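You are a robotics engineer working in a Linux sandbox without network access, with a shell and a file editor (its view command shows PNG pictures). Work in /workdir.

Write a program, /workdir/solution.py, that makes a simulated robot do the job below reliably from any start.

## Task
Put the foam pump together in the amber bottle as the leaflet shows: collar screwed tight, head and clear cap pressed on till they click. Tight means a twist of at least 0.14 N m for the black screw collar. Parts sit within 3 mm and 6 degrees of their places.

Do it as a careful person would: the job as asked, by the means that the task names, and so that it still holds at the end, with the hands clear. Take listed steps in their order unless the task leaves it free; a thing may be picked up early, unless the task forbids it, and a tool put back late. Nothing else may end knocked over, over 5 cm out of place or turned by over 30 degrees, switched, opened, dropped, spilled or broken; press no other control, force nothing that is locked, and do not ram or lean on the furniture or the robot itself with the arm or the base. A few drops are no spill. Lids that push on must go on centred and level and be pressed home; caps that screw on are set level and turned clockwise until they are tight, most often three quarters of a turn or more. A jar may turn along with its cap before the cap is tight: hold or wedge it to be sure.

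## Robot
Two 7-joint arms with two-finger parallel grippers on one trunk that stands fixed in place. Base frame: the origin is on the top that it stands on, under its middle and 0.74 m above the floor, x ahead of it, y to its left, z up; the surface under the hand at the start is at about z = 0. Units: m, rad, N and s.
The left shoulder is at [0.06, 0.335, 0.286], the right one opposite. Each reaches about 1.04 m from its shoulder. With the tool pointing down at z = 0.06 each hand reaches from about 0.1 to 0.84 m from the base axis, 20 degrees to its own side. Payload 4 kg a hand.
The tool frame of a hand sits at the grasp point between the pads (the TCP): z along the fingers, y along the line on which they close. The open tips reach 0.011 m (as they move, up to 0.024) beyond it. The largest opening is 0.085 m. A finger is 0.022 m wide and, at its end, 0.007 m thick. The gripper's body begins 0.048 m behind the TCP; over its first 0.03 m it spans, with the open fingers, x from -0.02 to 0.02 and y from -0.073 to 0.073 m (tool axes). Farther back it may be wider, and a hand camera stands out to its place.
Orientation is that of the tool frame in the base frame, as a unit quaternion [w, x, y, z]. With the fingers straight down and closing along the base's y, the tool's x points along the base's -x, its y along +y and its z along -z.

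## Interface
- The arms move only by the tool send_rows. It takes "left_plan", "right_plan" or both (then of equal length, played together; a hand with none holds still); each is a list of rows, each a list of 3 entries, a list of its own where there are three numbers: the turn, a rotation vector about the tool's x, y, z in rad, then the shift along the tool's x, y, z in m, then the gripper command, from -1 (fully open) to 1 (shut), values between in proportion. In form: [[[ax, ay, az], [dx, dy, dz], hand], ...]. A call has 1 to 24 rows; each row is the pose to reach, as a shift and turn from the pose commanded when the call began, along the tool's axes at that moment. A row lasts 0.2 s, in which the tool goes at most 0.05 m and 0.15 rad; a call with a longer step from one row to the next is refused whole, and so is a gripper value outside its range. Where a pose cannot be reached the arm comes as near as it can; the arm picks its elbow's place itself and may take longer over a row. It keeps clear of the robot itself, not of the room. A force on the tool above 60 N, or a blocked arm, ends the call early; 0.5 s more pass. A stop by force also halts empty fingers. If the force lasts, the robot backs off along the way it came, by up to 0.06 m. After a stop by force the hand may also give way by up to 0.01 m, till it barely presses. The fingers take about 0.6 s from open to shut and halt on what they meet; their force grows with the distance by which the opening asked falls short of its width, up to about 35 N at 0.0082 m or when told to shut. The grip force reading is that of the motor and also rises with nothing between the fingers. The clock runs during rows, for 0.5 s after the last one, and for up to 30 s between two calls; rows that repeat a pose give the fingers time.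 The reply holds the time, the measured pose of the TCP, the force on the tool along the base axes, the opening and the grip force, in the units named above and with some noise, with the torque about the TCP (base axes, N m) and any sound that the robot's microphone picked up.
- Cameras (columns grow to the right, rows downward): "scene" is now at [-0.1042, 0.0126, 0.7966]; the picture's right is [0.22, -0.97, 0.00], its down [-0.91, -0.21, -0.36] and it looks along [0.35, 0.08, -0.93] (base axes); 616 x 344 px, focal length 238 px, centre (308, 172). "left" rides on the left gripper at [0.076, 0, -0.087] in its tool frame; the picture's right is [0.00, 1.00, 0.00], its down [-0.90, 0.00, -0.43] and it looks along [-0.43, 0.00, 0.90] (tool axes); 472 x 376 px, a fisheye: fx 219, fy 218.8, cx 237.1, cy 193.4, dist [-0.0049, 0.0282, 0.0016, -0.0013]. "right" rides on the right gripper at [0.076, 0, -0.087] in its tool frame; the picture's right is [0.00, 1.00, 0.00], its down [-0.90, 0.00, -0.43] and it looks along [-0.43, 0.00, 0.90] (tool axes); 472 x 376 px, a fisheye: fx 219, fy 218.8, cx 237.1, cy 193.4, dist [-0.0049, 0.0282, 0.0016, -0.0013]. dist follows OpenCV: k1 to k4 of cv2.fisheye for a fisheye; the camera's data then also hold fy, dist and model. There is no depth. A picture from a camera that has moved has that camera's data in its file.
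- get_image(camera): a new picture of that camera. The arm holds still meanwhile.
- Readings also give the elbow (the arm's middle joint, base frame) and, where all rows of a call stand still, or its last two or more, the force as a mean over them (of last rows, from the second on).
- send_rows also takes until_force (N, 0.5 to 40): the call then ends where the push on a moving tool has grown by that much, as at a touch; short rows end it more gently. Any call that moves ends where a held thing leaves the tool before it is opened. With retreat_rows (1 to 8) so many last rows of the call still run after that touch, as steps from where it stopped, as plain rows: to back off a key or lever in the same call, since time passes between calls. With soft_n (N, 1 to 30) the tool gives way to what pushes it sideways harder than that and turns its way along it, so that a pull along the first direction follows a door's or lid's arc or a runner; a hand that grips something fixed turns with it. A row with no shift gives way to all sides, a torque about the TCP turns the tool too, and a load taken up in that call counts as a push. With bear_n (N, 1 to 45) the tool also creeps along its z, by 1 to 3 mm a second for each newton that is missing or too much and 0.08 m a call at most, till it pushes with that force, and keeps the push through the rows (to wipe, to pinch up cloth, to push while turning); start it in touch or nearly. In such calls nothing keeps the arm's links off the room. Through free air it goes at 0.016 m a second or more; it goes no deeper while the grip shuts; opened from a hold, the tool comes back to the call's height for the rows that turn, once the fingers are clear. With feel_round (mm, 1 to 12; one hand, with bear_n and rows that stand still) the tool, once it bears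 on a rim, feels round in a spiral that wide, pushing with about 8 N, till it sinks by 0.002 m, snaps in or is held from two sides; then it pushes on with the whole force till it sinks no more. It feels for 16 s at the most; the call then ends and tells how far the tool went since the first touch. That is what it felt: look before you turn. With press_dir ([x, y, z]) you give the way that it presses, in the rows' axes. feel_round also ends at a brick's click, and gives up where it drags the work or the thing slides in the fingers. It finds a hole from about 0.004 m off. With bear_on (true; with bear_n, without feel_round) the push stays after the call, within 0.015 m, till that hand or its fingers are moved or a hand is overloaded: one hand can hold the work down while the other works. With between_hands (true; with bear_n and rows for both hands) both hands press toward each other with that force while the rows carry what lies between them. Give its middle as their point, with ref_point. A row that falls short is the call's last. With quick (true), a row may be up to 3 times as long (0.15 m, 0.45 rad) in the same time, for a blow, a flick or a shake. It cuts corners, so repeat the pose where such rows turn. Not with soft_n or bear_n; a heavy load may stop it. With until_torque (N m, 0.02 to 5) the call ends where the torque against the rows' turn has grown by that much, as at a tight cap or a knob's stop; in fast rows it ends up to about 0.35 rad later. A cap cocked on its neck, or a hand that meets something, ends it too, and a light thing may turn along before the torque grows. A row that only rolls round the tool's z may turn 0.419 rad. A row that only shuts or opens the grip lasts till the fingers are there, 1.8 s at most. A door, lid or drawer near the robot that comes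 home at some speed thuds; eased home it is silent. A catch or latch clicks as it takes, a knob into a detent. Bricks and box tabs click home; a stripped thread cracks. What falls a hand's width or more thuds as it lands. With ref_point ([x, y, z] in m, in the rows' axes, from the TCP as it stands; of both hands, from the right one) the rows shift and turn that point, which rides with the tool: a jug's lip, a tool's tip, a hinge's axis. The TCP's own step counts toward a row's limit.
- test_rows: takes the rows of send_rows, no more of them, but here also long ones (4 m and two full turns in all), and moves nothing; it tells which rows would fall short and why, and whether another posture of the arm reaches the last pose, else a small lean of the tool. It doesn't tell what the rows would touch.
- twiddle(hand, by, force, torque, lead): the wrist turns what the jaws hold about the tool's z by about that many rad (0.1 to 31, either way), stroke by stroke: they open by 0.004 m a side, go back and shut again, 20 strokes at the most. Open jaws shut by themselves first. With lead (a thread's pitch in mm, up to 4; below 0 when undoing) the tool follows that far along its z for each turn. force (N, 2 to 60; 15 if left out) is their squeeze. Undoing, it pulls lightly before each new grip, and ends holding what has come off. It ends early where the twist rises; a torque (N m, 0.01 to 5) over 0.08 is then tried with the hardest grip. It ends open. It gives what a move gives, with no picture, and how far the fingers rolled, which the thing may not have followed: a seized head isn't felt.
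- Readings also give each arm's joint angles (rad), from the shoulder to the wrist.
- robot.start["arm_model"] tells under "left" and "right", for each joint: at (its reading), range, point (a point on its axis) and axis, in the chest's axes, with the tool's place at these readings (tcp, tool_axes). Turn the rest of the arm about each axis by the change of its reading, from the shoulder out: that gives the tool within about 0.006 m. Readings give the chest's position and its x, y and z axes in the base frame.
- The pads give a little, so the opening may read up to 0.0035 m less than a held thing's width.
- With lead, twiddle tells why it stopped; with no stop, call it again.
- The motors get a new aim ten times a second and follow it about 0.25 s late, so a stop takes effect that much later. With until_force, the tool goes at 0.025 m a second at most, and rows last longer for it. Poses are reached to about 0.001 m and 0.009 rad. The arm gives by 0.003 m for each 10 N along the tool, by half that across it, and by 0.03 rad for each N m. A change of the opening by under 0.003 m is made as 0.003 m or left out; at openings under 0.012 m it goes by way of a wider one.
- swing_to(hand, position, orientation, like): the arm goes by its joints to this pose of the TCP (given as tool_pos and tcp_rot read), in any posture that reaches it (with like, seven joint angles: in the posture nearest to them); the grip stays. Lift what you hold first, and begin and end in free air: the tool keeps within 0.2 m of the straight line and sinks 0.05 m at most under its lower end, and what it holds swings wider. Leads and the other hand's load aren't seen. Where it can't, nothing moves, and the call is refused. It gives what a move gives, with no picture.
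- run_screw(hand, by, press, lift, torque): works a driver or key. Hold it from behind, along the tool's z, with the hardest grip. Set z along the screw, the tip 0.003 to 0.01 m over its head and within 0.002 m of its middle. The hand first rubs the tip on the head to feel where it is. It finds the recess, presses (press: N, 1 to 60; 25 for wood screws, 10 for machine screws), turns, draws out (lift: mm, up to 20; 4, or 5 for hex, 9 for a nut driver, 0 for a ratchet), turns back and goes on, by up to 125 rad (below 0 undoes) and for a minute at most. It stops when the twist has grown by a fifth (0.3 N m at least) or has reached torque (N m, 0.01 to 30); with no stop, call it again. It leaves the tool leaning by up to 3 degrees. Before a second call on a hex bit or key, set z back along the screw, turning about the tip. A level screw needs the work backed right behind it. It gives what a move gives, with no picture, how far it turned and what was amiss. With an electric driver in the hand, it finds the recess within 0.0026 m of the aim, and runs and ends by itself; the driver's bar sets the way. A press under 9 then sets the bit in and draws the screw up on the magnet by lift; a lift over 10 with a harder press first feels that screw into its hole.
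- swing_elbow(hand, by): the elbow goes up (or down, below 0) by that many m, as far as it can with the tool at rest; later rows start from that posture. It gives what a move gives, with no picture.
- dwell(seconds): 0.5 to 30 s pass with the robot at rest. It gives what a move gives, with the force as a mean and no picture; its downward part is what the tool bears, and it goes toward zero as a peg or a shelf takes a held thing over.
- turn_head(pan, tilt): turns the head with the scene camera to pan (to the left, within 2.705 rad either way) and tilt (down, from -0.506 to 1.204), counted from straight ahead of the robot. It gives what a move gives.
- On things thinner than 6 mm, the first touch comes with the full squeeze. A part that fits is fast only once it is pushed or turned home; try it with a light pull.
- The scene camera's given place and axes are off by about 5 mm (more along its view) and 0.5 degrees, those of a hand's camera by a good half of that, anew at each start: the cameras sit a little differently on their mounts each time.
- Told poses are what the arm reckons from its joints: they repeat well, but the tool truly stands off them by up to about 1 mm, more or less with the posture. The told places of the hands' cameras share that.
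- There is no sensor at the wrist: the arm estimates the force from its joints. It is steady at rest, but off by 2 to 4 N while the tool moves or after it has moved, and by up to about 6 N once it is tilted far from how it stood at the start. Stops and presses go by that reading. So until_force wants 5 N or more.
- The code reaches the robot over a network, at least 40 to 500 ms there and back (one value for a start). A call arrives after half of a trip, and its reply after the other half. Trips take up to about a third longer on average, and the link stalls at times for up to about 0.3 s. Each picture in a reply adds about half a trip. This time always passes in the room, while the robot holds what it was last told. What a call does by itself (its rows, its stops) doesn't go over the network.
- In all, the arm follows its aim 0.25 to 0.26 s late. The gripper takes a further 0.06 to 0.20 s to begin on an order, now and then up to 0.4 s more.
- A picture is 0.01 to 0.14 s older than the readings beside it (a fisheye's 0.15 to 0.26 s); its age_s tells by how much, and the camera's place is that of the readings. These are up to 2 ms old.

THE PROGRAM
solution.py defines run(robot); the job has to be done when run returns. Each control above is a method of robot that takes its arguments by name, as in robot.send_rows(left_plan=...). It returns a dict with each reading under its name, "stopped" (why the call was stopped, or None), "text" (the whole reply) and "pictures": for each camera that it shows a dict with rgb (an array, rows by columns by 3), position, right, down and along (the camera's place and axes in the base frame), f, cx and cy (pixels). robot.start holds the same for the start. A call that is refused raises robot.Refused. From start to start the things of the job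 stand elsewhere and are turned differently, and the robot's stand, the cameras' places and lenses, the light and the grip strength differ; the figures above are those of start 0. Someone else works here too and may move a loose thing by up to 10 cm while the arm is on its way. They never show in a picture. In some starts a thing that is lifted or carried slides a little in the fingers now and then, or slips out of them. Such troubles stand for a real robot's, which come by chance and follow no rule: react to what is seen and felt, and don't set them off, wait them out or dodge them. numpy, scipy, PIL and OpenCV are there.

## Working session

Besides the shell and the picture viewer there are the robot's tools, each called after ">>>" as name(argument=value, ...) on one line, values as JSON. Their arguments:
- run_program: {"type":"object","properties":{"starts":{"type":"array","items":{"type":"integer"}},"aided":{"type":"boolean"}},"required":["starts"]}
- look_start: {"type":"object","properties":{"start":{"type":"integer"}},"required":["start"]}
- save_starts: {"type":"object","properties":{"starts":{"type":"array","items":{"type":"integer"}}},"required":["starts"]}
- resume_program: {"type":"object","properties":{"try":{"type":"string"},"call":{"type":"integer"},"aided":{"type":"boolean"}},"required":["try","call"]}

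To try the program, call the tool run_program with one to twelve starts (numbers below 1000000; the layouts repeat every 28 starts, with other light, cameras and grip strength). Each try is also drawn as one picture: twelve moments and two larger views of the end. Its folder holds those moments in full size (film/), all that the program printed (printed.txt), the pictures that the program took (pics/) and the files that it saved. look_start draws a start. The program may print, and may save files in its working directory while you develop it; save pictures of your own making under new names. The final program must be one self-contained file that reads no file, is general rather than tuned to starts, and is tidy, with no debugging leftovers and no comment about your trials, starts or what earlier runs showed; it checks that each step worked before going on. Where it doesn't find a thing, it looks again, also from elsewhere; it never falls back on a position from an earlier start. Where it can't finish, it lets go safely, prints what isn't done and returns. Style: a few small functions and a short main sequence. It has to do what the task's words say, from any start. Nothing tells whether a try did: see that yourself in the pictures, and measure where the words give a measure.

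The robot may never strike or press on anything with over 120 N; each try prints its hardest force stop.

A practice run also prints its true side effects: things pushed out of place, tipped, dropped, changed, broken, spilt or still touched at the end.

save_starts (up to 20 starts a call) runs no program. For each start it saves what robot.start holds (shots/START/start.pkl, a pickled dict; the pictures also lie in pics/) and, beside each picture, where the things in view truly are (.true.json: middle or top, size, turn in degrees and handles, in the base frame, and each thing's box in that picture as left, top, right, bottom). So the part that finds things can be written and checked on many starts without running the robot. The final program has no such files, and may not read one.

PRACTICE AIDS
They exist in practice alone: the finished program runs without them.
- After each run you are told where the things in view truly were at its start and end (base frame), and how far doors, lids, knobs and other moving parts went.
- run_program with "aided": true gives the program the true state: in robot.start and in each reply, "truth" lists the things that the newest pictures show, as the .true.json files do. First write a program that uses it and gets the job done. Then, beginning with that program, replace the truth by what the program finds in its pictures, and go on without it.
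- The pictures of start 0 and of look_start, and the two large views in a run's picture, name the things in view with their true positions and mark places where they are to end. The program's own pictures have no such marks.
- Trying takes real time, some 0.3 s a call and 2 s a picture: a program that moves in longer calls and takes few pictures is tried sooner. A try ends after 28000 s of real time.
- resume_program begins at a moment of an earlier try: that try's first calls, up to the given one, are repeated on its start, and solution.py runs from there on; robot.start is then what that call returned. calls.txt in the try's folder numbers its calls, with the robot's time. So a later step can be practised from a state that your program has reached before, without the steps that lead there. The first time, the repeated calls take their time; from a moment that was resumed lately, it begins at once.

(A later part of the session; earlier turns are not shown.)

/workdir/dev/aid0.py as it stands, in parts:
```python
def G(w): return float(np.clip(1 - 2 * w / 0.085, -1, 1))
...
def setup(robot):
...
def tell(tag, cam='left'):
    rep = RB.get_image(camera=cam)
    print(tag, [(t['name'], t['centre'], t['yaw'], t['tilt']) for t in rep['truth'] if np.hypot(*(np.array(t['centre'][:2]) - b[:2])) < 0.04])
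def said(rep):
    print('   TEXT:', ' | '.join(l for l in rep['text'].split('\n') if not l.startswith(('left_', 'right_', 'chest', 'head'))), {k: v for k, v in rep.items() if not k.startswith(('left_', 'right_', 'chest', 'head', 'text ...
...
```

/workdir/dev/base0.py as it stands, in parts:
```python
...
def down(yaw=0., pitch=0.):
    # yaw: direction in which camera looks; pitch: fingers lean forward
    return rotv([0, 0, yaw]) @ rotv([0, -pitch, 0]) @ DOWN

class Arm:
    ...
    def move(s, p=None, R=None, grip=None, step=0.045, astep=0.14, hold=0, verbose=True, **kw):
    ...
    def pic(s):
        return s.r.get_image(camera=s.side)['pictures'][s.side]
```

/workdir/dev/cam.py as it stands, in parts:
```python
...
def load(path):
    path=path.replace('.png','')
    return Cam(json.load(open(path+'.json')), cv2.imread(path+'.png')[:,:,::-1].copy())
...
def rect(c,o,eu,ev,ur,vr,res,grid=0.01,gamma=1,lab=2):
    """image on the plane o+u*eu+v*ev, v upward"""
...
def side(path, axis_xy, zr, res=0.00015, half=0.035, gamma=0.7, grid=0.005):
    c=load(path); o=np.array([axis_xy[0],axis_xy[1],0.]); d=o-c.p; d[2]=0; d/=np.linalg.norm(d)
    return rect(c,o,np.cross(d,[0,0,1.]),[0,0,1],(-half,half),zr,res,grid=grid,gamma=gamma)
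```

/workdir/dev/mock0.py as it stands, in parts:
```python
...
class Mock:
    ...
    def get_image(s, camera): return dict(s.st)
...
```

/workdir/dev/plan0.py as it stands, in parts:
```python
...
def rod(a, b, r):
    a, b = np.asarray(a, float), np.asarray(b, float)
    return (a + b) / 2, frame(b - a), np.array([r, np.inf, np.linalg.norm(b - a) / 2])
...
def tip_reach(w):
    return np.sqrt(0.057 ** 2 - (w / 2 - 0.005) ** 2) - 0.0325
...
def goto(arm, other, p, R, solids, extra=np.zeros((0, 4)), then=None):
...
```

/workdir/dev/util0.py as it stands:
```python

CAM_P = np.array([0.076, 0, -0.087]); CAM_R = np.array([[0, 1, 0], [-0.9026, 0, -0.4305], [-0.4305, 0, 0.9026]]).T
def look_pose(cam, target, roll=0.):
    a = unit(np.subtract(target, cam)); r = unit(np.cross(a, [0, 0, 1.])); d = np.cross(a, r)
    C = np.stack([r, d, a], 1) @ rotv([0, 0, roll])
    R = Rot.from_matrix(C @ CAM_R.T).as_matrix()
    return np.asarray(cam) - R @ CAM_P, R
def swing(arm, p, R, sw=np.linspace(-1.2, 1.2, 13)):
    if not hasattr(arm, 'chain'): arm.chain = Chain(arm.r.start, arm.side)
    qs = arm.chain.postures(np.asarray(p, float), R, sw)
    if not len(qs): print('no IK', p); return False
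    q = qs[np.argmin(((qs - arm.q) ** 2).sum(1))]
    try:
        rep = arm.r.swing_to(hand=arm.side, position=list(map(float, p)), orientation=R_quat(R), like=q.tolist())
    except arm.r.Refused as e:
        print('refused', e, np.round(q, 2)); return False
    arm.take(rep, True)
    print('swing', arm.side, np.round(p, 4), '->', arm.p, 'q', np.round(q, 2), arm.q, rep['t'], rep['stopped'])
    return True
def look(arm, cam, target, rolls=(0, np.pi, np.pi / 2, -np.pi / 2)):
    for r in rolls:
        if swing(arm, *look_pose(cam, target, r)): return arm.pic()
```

View /tmp/m.png

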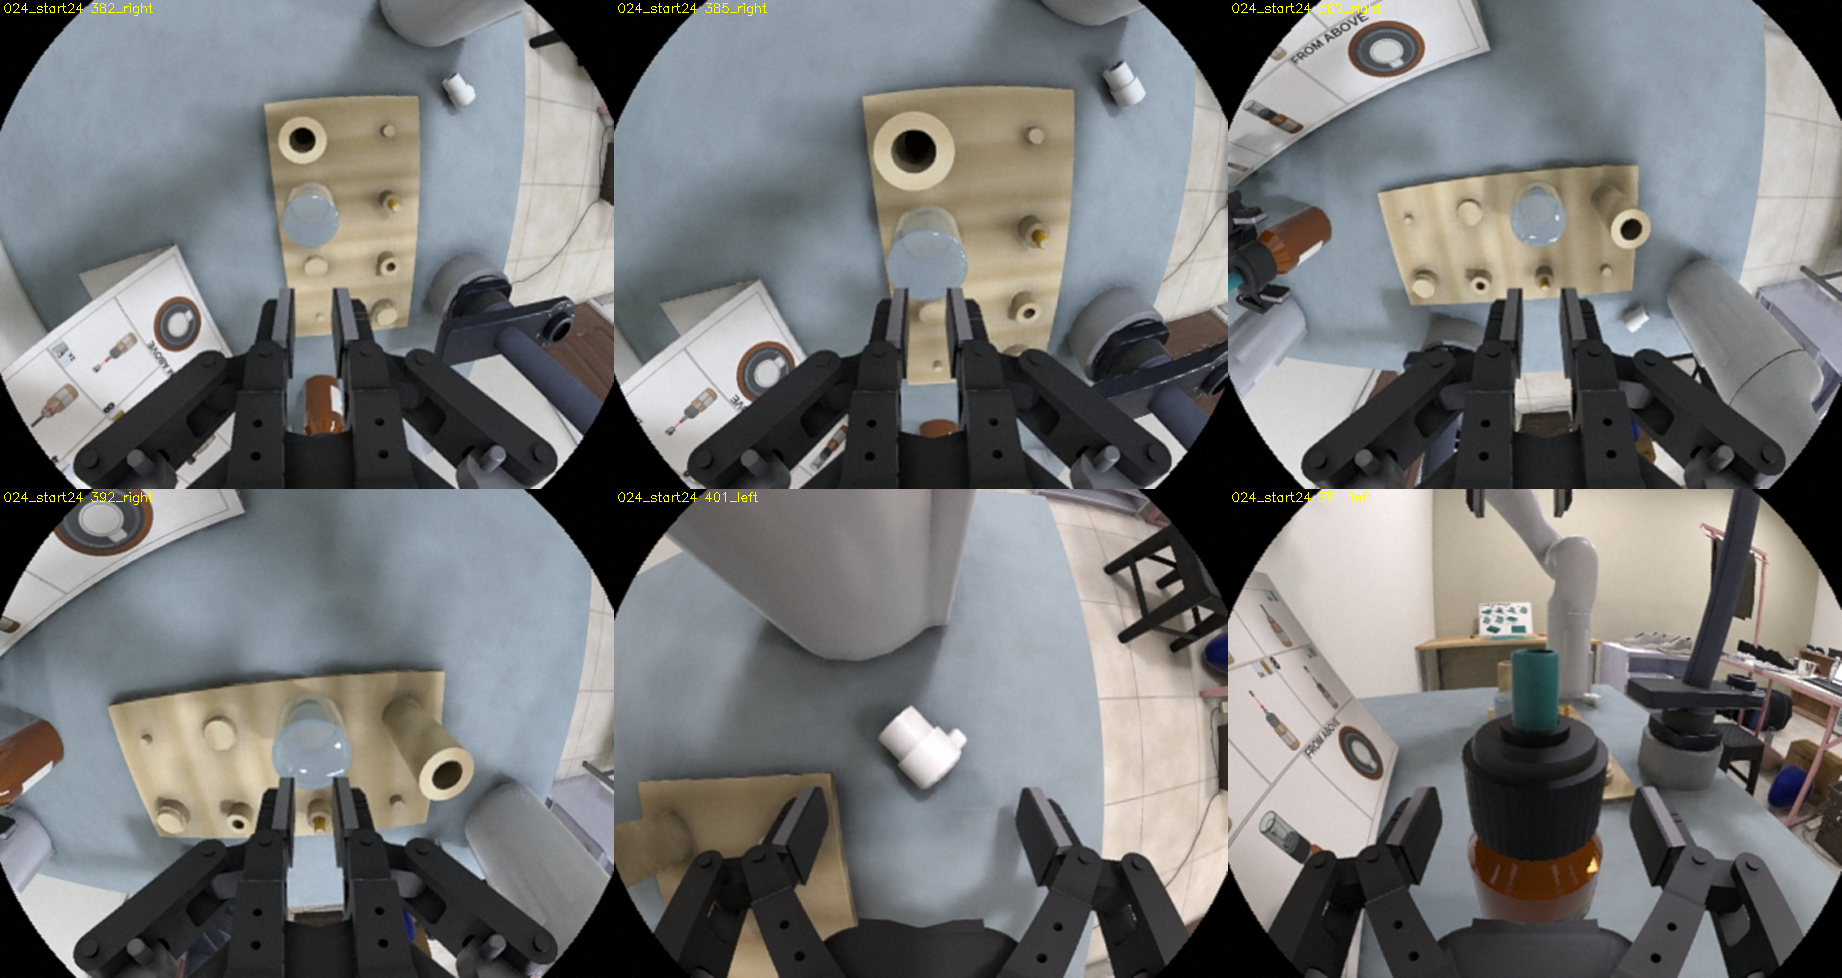

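```bash
cd /workdir; cat > /tmp/a.py <<'EOF'
import sys; sys.path.insert(0,'/workdir/dev')
from cam import *; import glob
d=glob.glob('/workdir/runs/024*')[0]+'/pics/'
c=load(d+'401_left')
a=np.radians(-141)
i1=rect(c,[0.032,-0.241,0.011],[np.cos(a),np.sin(a),0],[-np.sin(a),np.cos(a),0],(-.035,.035),(-.035,.035),0.0001,grid=0.005)
i2=side(d+'351_left',[0.199,0.167],(0.095,0.165),res=0.0001,gamma=0.5)
i3=side(d+'392_right',[0.192,-0.125],(0.0,0.07),res=0.0001,gamma=1.2)
cv2.imwrite('/tmp/m.png',np.hstack([i[:700,:700] for i in (i1,i2,i3)]))
EOF
python3 /tmp/a.py; ls runs/003_start5/pics runs/004_start0/pics runs/005_start0/pics | grep png | tr '\n' ' '
```

```text
000_left.png 000_right.png 000_scene.png 000_left.png 000_right.png 000_scene.png 003_left.png 006_left.png 008_left.png 010_left.png 013_left.png 016_left.png 018_left.png 020_left.png 023_left.png 026_left.png 028_left.png 030_left.png 033_left.png 037_right.png 039_right.png 042_right.png 044_right.png 047_right.png 000_left.png 000_right.png 000_scene.png 004_right.png 006_right.png 009_right.png 011_right.png 017_right.png 019_right.png 022_scene.png 023_right.png 025_scene.png 026_right.png 028_scene.png 029_right.png 031_scene.png 032_right.png 
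```

View /tmp/m.png

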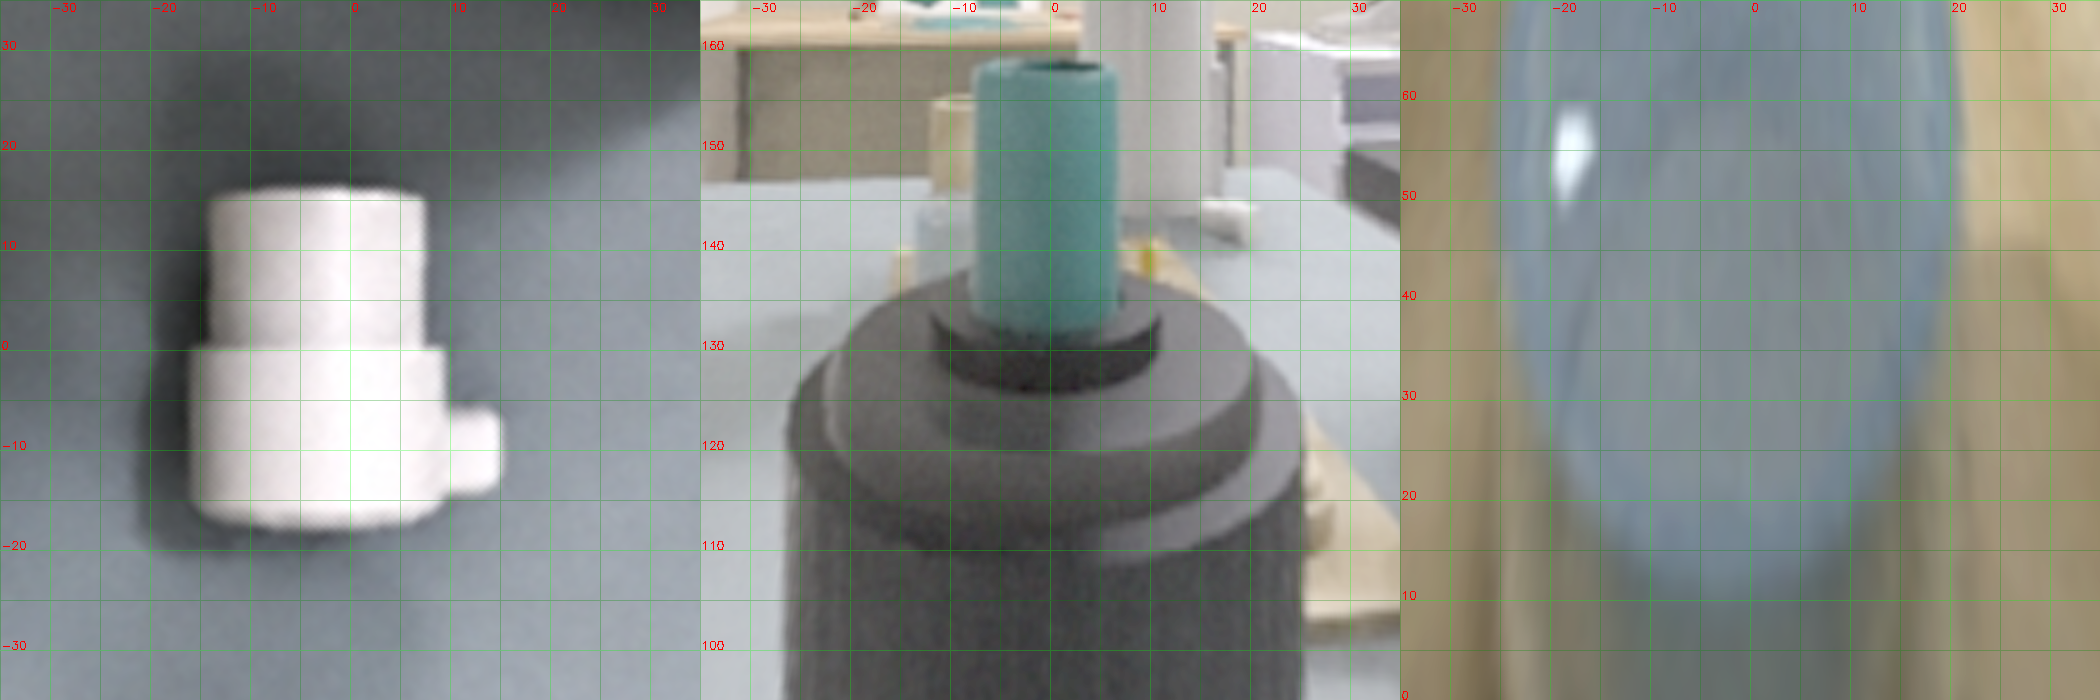

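```bash
cd /workdir
cat >> dev/aid0.py <<'EOF'
def tcp_for(Q, R, w, d=0.010):
    return np.asarray(Q) + R[:, 2] * (d - tip_reach(w))
def fine3(arm, p, R=None, **kw):
    arm.move(p, R, hold=1, verbose=False, **kw)
    e = np.array(p) - arm.p
    arm.move(arm.cp + e, hold=1); arm.cp = arm.cp - e
def seen(name, cam):
    t = [t for t in RB.get_image(camera=cam)['truth'] if t['name'] == name]
    print('   ', name, [(x['centre'], x['yaw'], x['tilt']) for x in t]); return np.array(t[0]['centre']) if t else None
EOF
cat > dev/exp5.py <<'EOF'

def run(robot):
    setup(robot)
    b[1] = 0.167
    R = down(np.radians(85), np.radians(-15))
    sol2 = sol + [rod(b, b + [0, 0, 0.17], 0.025)]
    A.move(grip=G(0.025), hold=1)
    p = tcp_for([0.112, -0.125, 0.032 + 0.0125], R, 0.009)
    goto(A, L, p + [0, 0, 0.04], R, sol2); A.pic()
    fine3(A, p + [0, 0, 0.015]); A.pic(); A.move(p, hold=1); A.move(grip=G(0.006), hold=2); A.pic()
    A.move(p + [0, 0, 0.03], step=0.01); g = seen('yellow gauze insert', 'right')
    A.move(p + [0, 0, 0.16])
    off = p - [0.112, -0.125, 0.021]
    goto(A, L, b + off + [0, 0, 0.19], R, sol2); tell('above')
    fine3(A, b + off + [0, 0, 0.164]); tell('near'); A.pic()
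    rep = A.move(b + off + [0, 0, 0.151], step=0.002, until_force=6); said(rep); tell('in'); A.pic()
    A.move(grip=G(0.018), hold=2); tell('released')
    A.move(A.cp + [0, 0, 0.04]); tell('up'); A.pic()
EOF
cat dev/base0.py dev/kin0.py dev/util0.py dev/plan0.py dev/aid0.py dev/exp5.py > solution.py; sed -n 1,14p runs/024*/calls.txt; grep -n "" runs/024*/calls.txt | sed -n 300,316p
```

```text
1 0.1 s get_image
2 3.5 s swing_to
3 5.8 s swing_to
4 8.2 s swing_to
5 8.9 s send_rows
6 10.2 s send_rows
7 11.4 s send_rows
8 13.8 s swing_to
9 14.6 s send_rows
10 16.1 s send_rows
11 16.9 s send_rows
12 17.6 s send_rows
13 19.4 s send_rows
14 20.3 s send_rows
300:300 285.4 s send_rows
301:301 285.4 s get_image
302:302 287.8 s send_rows
303:303 289.3 s send_rows
304:304 290.6 s send_rows
305:305 300.0 s swing_to
306:306 300.7 s send_rows
307:307 301.7 s send_rows
308:308 301.7 s get_image
309:309 303.3 s send_rows
310:310 304.1 s send_rows
311:311 305.4 s send_rows
312:312 307.2 s send_rows
313:313 308.2 s send_rows
314:314 309.5 s send_rows
315:315 311.2 s send_rows
316:316 311.3 s get_image
```

```bash
cd /workdir && ls && wc -l dev/*.py && cat dev/base0.py dev/kin0.py dev/util0.py
```

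```text
dev
pics
runs
shots
solution.py
start0
   50 dev/aid0.py
   44 dev/base0.py
   51 dev/cam.py
   56 dev/exp1.py
   31 dev/exp2.py
   32 dev/exp3.py
   27 dev/exp4.py
   18 dev/exp5.py
   56 dev/kin0.py
   29 dev/mock0.py
   20 dev/mont.py
  108 dev/plan0.py
    4 dev/t.py
    6 dev/truth.py
   22 dev/util0.py
  554 total
import numpy as np, cv2, json, pickle
from scipy.spatial.transform import Rotation as Rot

def quat_R(q):
    return Rot.from_quat([q[1], q[2], q[3], q[0]]).as_matrix()
def R_quat(R):
    x, y, z, w = Rot.from_matrix(R).as_quat()
    return [w, x, y, z]
def rotv(v): return Rot.from_rotvec(v).as_matrix()
def unit(v):
    v = np.asarray(v, float); return v / np.linalg.norm(v)
DOWN = np.diag([-1., 1, -1])
def down(yaw=0., pitch=0.):
    # yaw: direction in which camera looks; pitch: fingers lean forward
    return rotv([0, 0, yaw]) @ rotv([0, -pitch, 0]) @ DOWN

class Arm:
    def __init__(s, robot, side):
        s.r = robot; s.side = side; s.grip = -1.
        s.take(robot.start, True)
    def take(s, rep, reset=False):
        s.rep = rep
        s.p = np.array(rep[s.side + '_tool_pos']); s.R = quat_R(rep[s.side + '_tcp_rot'])
        s.F = np.array(rep[s.side + '_contact_force']); s.T = np.array(rep[s.side + '_wrist_torque'])
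        s.w = rep[s.side + '_grip_width']; s.q = np.array(rep[s.side + '_joint angles'])
        if reset: s.cp, s.cR = s.p.copy(), s.R.copy()
    def rows(s, poses, grip):
        return [[Rot.from_matrix(s.cR.T @ R).as_rotvec().tolist(), (s.cR.T @ (p - s.cp)).tolist(), float(grip)] for p, R in poses]
    def move(s, p=None, R=None, grip=None, step=0.045, astep=0.14, hold=0, verbose=True, **kw):
        p = s.cp if p is None else np.asarray(p, float); R = s.cR if R is None else R
        if grip is not None: s.grip = grip
        rv = Rot.from_matrix(s.cR.T @ R).as_rotvec()
        n = max(1, int(np.ceil(max(np.linalg.norm(p - s.cp) / step, np.linalg.norm(rv) / astep))))
        poses = [(s.cp + (p - s.cp) * k / n, s.cR @ rotv(rv * k / n)) for k in range(1, n + 1)] + [(p, R)] * hold
        for i in range(0, len(poses), 24):
            ch = poses[i:i + 24]
            rep = s.r.send_rows(**{s.side + '_plan': s.rows(ch, s.grip)}, **kw)
            s.cp, s.cR = ch[-1][0].copy(), ch[-1][1].copy()
            s.take(rep, rep['stopped'] is not None)
            if verbose: print(s.side, 'move', np.round(p, 4), '->', s.p, 'F', s.F, 'T', s.T, 'w', s.w, 'q', s.q, 't', rep['t'], rep['stopped'], list(rep.get('pictures', {}) or {}))
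            if rep['stopped']: break
        return rep
    def pic(s):
        return s.r.get_image(camera=s.side)['pictures'][s.side]

def cross_mat(a):
    return np.array([[0, -a[2], a[1]], [a[2], 0, -a[0]], [-a[1], a[0], 0]])
def turns(axis, angles):
    K = cross_mat(axis); a = np.asarray(angles, float)[..., None, None]
    return np.eye(3) + np.sin(a) * K + (1 - np.cos(a)) * (K @ K)

class Chain:
    def __init__(s, start, side):
        m = start['arm_model'][side]
        R, t = np.eye(3), np.array(start['chest position'], float)
        s.points, s.axes = [], []
        for point, axis, at in zip(np.array(m['point']), np.array(m['axis']), m['at']):
            s.points.append(R @ point + t); s.axes.append(unit(R @ axis))
            back = turns(unit(axis), -at)
            t, R = t + R @ (point - back @ point), R @ back
        s.tcp = R @ m['tcp'] + t
        s.tool = Rot.from_matrix(R @ np.array(m['tool_axes']).T).as_matrix()
        s.lo, s.hi = np.array(m['range']).T
    def forward(s, q):
        q = np.atleast_2d(q)
        R = np.tile(np.eye(3), (len(q), 1, 1)); t = np.zeros((len(q), 3))
        P, A = [], []
        for i in range(7):
            P.append(R @ s.points[i] + t); A.append(R @ s.axes[i])
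            R = R @ turns(s.axes[i], q[:, i]); t = P[-1] - R @ s.points[i]
        return R @ s.tcp + t, R @ s.tool, np.stack(P, 1), np.stack(A, 1)
    def follow(s, q, p, R, steps=4):
        q = np.atleast_2d(q).copy()
        for k in range(steps + 1):
            tp, tR, P, A = s.forward(q)
            e = np.hstack([p - tp, 0.3 * Rot.from_matrix(R @ tR.transpose(0, 2, 1)).as_rotvec()])
            if k == steps: break
            J = np.concatenate([np.cross(A, tp[:, None] - P), 0.3 * A], 2)
            dq = (J @ np.linalg.solve(J.transpose(0, 2, 1) @ J + 1e-5 * np.eye(6), e[..., None]))[..., 0]
            q += np.clip(dq, -0.4, 0.4)
        return q, np.linalg.norm(e, axis=1)
    def postures(s, p, R, swivels=np.linspace(-1.5, 1.5, 13)):
        sh = s.points[1]; l1 = s.points[3][2] - sh[2]; l2 = s.points[5][2] - s.points[3][2]; l3 = s.tcp[2] - s.points[5][2]
        w = p - l3 * R[:, 2] - sh; d = np.linalg.norm(w)
        c = (d * d - l1 * l1 - l2 * l2) / (2 * l1 * l2)
        if not -0.86 < c < 0.995: return np.zeros((0, 7))
        bend = np.arccos(c); u = w / d
        side = unit(np.cross([0, 0, 1], u))
        lean = np.arctan2(l2 * np.sin(bend), l1 + l2 * c)
        y = turns(u, swivels) @ side
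        z = np.cos(lean) * u + np.sin(lean) * np.cross(u, y)
        upper = np.stack([np.cross(y, z), y, z], 2)
        fore = upper @ turns([0, 1, 0], bend)
        a = Rot.from_matrix(upper).as_euler('ZYZ'); b = Rot.from_matrix(fore.transpose(0, 2, 1) @ R @ s.tool.T).as_euler('ZYZ')
        flip = lambda e: e * [1, -1, 1] + [np.pi, 0, np.pi]
        q = np.vstack([np.hstack([i, np.full((len(a), 1), bend), j]) for i in (a, flip(a)) for j in (b, flip(b))])
        q = q * np.sign(np.sum(s.axes, 1))
        q, e = s.follow(q, p, R)
        q = (q + np.pi) % (2 * np.pi) - np.pi
        return q[(e < 5e-4) & (q > s.lo + 0.03).all(1) & (q < s.hi - 0.03).all(1)]

CAM_P = np.array([0.076, 0, -0.087]); CAM_R = np.array([[0, 1, 0], [-0.9026, 0, -0.4305], [-0.4305, 0, 0.9026]]).T
def look_pose(cam, target, roll=0.):
    a = unit(np.subtract(target, cam)); r = unit(np.cross(a, [0, 0, 1.])); d = np.cross(a, r)
    C = np.stack([r, d, a], 1) @ rotv([0, 0, roll])
    R = Rot.from_matrix(C @ CAM_R.T).as_matrix()
    return np.asarray(cam) - R @ CAM_P, R
def swing(arm, p, R, sw=np.linspace(-1.2, 1.2, 13)):
    if not hasattr(arm, 'chain'): arm.chain = Chain(arm.r.start, arm.side)
    qs = arm.chain.postures(np.asarray(p, float), R, sw)
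    if not len(qs): print('no IK', p); return False
    q = qs[np.argmin(((qs - arm.q) ** 2).sum(1))]
    try:
        rep = arm.r.swing_to(hand=arm.side, position=list(map(float, p)), orientation=R_quat(R), like=q.tolist())
    except arm.r.Refused as e:
        print('refused', e, np.round(q, 2)); return False
    arm.take(rep, True)
    print('swing', arm.side, np.round(p, 4), '->', arm.p, 'q', np.round(q, 2), arm.q, rep['t'], rep['stopped'])
    return True
def look(arm, cam, target, rolls=(0, np.pi, np.pi / 2, -np.pi / 2)):
    for r in rolls:
        if swing(arm, *look_pose(cam, target, r)): return arm.pic()
```

```bash
cd /workdir && cat dev/plan0.py dev/aid0.py dev/exp5.py
```

```text
UP = np.array([0., 0, 1])
def frame(axis, hint=(1., 0, 0)):
    z = unit(axis); y = np.cross(z, hint)
    y = unit(y if np.linalg.norm(y) > 1e-3 else np.cross(z, [0, 1., 0]))
    return np.stack([np.cross(y, z), y, z], 1)
def rod(a, b, r):
    a, b = np.asarray(a, float), np.asarray(b, float)
    return (a + b) / 2, frame(b - a), np.array([r, np.inf, np.linalg.norm(b - a) / 2])
def block(centre, R, size):
    return np.asarray(centre, float), R, np.asarray(size, float) / 2
def gaps(balls, solids):
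    out = np.full(balls.shape[:-1], 1.0)
    for centre, R, half in solids:
        d = np.abs((balls[..., :3] - centre) @ R)
        if np.isinf(half[1]): d[..., 0] = np.hypot(d[..., 0], d[..., 1])
        d -= half
        out = np.minimum(out, np.linalg.norm(np.maximum(d, 0), axis=-1) + np.minimum(d.max(-1), 0))
    return out - balls[..., 3]
def tip_reach(w):
    return np.sqrt(0.057 ** 2 - (w / 2 - 0.005) ** 2) - 0.0325
def hand_balls(w):
    t, h, k = tip_reach(w), w / 2, w / 0.085
    root, knuckle = np.array([h + 0.021, t - 0.052]), np.array([0.051 + 0.012 * k, -0.068 - 0.02 * k])
    finger = [(x, h + 0.0035, t - 0.0035, 0.0035) for x in (-0.008, 0, 0.008)]
    finger += [(x, h + 0.007, t - z, 0.007) for x in (-0.005, 0.005) for z in (0.012, 0.022, 0.032)]
    finger += [(x, h + 0.012, t - 0.045, 0.012) for x in (-0.006, 0.006)]
    finger += [(x, *(root + s * (knuckle - root)), 0.013) for x in (-0.007, 0.007) for s in (0, 0.5, 1)]
    finger += [(0, 0.017, -0.08, 0.031), (0.058, 0.026, -0.158, 0.027)]
    body = [(0, 0, -z, 0.041) for z in (0.12, 0.16, 0.2)] + [(0.082, 0, -0.103, 0.022), (-0.042, 0, -0.107, 0.025)]
    return np.vstack([finger, np.array(finger) * [1, -1, 1, 1], body])
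def placed(balls, p, R):
    xyz = balls[:, :3] @ np.swapaxes(R, -1, -2) + p[..., None, :]
    return np.concatenate([xyz, np.broadcast_to(balls[:, 3:], xyz.shape[:-1] + (1,))], -1)
def link_balls(p, P):
    links = [(P[:, 1], P[:, 3], np.linspace(0, 1, 7), 0.06), (P[:, 3], P[:, 5], np.linspace(0.17, 1, 6), 0.052), (P[:, 5], p, (0.12, 0.24), 0.046)]
    return np.stack([np.column_stack([a + s * (b - a), np.full(len(a), r)]) for a, b, steps, r in links for s in steps], 1)
def apart(a, b):
    return (np.linalg.norm(a[..., :, None, :3] - b[..., None, :, :3], axis=-1) - a[..., :, None, 3] - b[..., None, :, 3]).min((-1, -2))
TABLE = [block([0, 0, -0.5], np.eye(3), [4, 4, 1])]
TRUNK = [rod([0, 0, 0], [0, 0, 0.09], 0.052), block([-0.02, 0, 0.095], np.eye(3), [0.19, 0.058, 0.03]), rod([-0.02, 0, 0.1], [-0.16, 0, 0.85], 0.028)] + [rod([0.06, y, 0], [0.06, y, 0.24], 0.05) for y in (-0.33, 0.33)]

def clearance(arm, q, solids, hand, other):
    p, R, P, _ = arm.chain.forward(q)
    links, hands = link_balls(p, P), placed(hand, p, R)
    far = np.concatenate([links[:, 7:], hands], 1)
    room = np.minimum(gaps(links, solids + TABLE).min(1) - 0.015, gaps(hands, solids + TABLE).min(1))
    body = np.min([gaps(far, TRUNK).min(1), gaps(links[:, :7], TRUNK[:3]).min(1), apart(far[:, 4:], links[:, :3]), apart(np.concatenate([links, hands[:, hand[:, 3] > 0.01]], 1), other)], 0)
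    limits = np.minimum(q - arm.chain.lo, arm.chain.hi - q).min(-1)
    return np.where(limits > 0.02, np.minimum(room, body - 0.005), -1)
def arm_balls(arm):
    p, R, P, _ = arm.chain.forward(arm.q)
    hand = hand_balls(arm.w)
    return np.vstack([link_balls(p, P)[0], placed(hand, p, R)[0]])
def joint_line(a, b, step=0.06):
    return np.linspace(a, b, 2 + int(np.abs(b - a).max() / step))
def route(a, b, check, rng=np.random.default_rng(0)):
    need = min(0.02, check(np.array([a, b])).min() - 0.002)
    free = lambda u, v: check(joint_line(u, v, 0.3)).min() >= need and check(joint_line(u, v)).min() >= need
    if free(a, b): return [b]
    for spread in (0.2, 0.4, 0.6, 0.9):
        vias = a + rng.random((150, 1)) * (b - a) + spread * rng.standard_normal((150, 7))
        vias = vias[check(vias) > 0.04]
        for v in vias[np.argsort(np.linalg.norm(vias - a, axis=1) + np.linalg.norm(vias - b, axis=1))][:40]:
            if free(a, v) and free(v, b): return [v, b]
def swing_q(arm, q):
    line = arm.chain.forward(np.linspace(arm.q, q, 15))[0]
    if np.linalg.norm(line - np.linspace(line[0], line[-1], 15), axis=1).max() > 0.12 or line[:, 2].min() < min(line[0, 2], line[-1, 2]) - 0.03:
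        swing_q(arm, (arm.q + q) / 2); return swing_q(arm, q)
    p, R, _, _ = arm.chain.forward(q)
    rep = arm.r.swing_to(hand=arm.side, position=p[0].tolist(), orientation=R_quat(R[0]), like=q.tolist())
    arm.take(rep, True)
    if not rep['stopped']: arm.cp, arm.cR = p[0], R[0]
    print('swing', arm.side, np.round(p[0], 4), '->', arm.p, 'dq', np.abs(q - arm.q).max().round(2), arm.q, rep['t'], rep['stopped'])
def goto(arm, other, p, R, solids, extra=np.zeros((0, 4)), then=None):
    hand = np.vstack([hand_balls(arm.w), extra]); ob = arm_balls(other)
    check = lambda q: clearance(arm, q, solids, hand, ob)
    qs = arm.chain.postures(np.asarray(p, float), R, np.linspace(-1.8, 1.8, 19))
    if not len(qs): raise RuntimeError('no IK')
    c = check(qs)
    lim = np.minimum(qs - arm.chain.lo, arm.chain.hi - qs).min(-1)
    cost = np.linalg.norm((qs - arm.q) * [1, 1.3, 1, 1, 0.8, 1, 0.25], axis=1) + 40 * np.maximum(0, 0.04 - c) + 10 * np.maximum(0, 0.3 - lim)
    for i in np.argsort(cost)[:10]:
        if c[i] < 0.002: continue
        path = route(arm.q, qs[i], check)
        if path:
            for q in path: swing_q(arm, q)
            arm.move(p, R, verbose=False)
            return
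    raise RuntimeError('no route %s' % c.max())
def truth_solids(truth, skip=()):
    out = []
    for t in truth:
        c = np.array(t['centre']); Rz = rotv([0, 0, np.radians(t['yaw'])])
        if t['name'] in skip: continue
        if t['name'] == 'leaflet':
            Rl = Rz @ rotv([np.radians(-27), 0, 0])
            out.append(block(np.array([c[0], c[1], 0]) + Rz @ [0, -0.0965, 0] + Rl @ [0, 0.06, 0.149], Rl, [0.42, 0.12, 0.3]))
        elif t['name'] == 'pump drying board':
            out.append(block([c[0], c[1], 0.0045], Rz, [0.28, 0.15, 0.009]))
            b = np.array([c[0], c[1], 0]) + Rz @ [0.105, 0.04, 0]
            out.append(rod(b, b + [0, 0, 0.093], 0.018))
            out.append(block(c + Rz @ [0, 0.58 + 0.5, 0], Rz, [4, 1, 4]))
            out.append(block(c + Rz @ [0, 0.36 + 0.5, 0.97], Rz, [4, 1, 0.7]))
        else:
            r = t['size'][0] / 2 if t['tilt'] < 30 else t['size'][2] / 2
            out.append(rod([c[0], c[1], 0], [c[0], c[1], t['foot_top_z'][1]], r))
    return out

def G(w): return float(np.clip(1 - 2 * w / 0.085, -1, 1))
class X: pass
def setup(robot):
    global L, A, T, sol, b, RB
    RB = robot
    L = Arm(robot, 'left'); A = Arm(robot, 'right')
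    st = pickle.load(open('/workdir/shots/24/start.pkl', 'rb')) if 'arm_model' not in robot.start else robot.start
    for a in (L, A): a.chain = Chain(st, a.side); a.grip = G(a.w) if a.rep[a.side + '_grasp_force'] < 2 else G(max(0, a.w - 0.003))
    T = {t['name']: t for t in robot.get_image(camera='scene')['truth']}
    T.update({t['name']: t for t in robot.start.get('truth', [])})
    sol = truth_solids(T.values())
    b = np.array([0.199, 0.166, 0])
def fine(p, R=None):
    A.move(p, R, hold=1, verbose=False)
    e = np.array(p) - A.p; e[2] = 0
    A.move(A.cp + e, hold=1); A.cp = A.cp - e
def pick(c, w, ztip, R, openw=None, sq=0.002):
    A.move(grip=G(openw or w + 0.016), hold=2, verbose=False)
    A.move([A.cp[0], A.cp[1], 0.28], verbose=False)
    A.move([c[0], c[1], 0.28], R, verbose=False)
    z = ztip + tip_reach(w)
    fine([c[0], c[1], z + 0.03])
    A.move([c[0], c[1], z], step=0.02, hold=1)
    A.move(grip=G(max(0, w - sq)), hold=3); A.pic()
    A.move([c[0], c[1], z + 0.02], step=0.01, verbose=False)
    A.move([c[0], c[1], 0.29], verbose=False); A.pic()
    return z
def tell(tag, cam='left'):
    rep = RB.get_image(camera=cam)
    print(tag, [(t['name'], t['centre'], t['yaw'], t['tilt']) for t in rep['truth'] if np.hypot(*(np.array(t['centre'][:2]) - b[:2])) < 0.04])
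def said(rep):
    print('   TEXT:', ' | '.join(l for l in rep['text'].split('\n') if not l.startswith(('left_', 'right_', 'chest', 'head'))), {k: v for k, v in rep.items() if not k.startswith(('left_', 'right_', 'chest', 'head', 'text', 'pictures', 'truth'))})
def put(name, zs, zend, w, R, off=np.zeros(3)):
    A.move(b + off + [0, 0, 0.29], R, verbose=False)
    for z in zs:
        fine(b + off + [0, 0, z]); tell(name + ' held')
    A.pic()
    rep = A.move(b + off + [0, 0, zend], step=0.004, until_force=6); said(rep); tell('down')
    A.move(grip=G(w + 0.008), hold=3)
    A.move(A.cp + [0, 0, 0.05], step=0.02, verbose=False); tell('released'); A.pic()
def tcp_for(Q, R, w, d=0.010):
    return np.asarray(Q) + R[:, 2] * (d - tip_reach(w))
def fine3(arm, p, R=None, **kw):
    arm.move(p, R, hold=1, verbose=False, **kw)
    e = np.array(p) - arm.p
    arm.move(arm.cp + e, hold=1); arm.cp = arm.cp - e
def seen(name, cam):
    t = [t for t in RB.get_image(camera=cam)['truth'] if t['name'] == name]
    print('   ', name, [(x['centre'], x['yaw'], x['tilt']) for x in t]); return np.array(t[0]['centre']) if t else None

def run(robot):
    setup(robot)
    b[1] = 0.167
    R = down(np.radians(85), np.radians(-15))
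    sol2 = sol + [rod(b, b + [0, 0, 0.17], 0.025)]
    A.move(grip=G(0.025), hold=1)
    p = tcp_for([0.112, -0.125, 0.032 + 0.0125], R, 0.009)
    goto(A, L, p + [0, 0, 0.04], R, sol2); A.pic()
    fine3(A, p + [0, 0, 0.015]); A.pic(); A.move(p, hold=1); A.move(grip=G(0.006), hold=2); A.pic()
    A.move(p + [0, 0, 0.03], step=0.01); g = seen('yellow gauze insert', 'right')
    A.move(p + [0, 0, 0.16])
    off = p - [0.112, -0.125, 0.021]
    goto(A, L, b + off + [0, 0, 0.19], R, sol2); tell('above')
    fine3(A, b + off + [0, 0, 0.164]); tell('near'); A.pic()
    rep = A.move(b + off + [0, 0, 0.151], step=0.002, until_force=6); said(rep); tell('in'); A.pic()
    A.move(grip=G(0.018), hold=2); tell('released')
    A.move(A.cp + [0, 0, 0.04]); tell('up'); A.pic()
```

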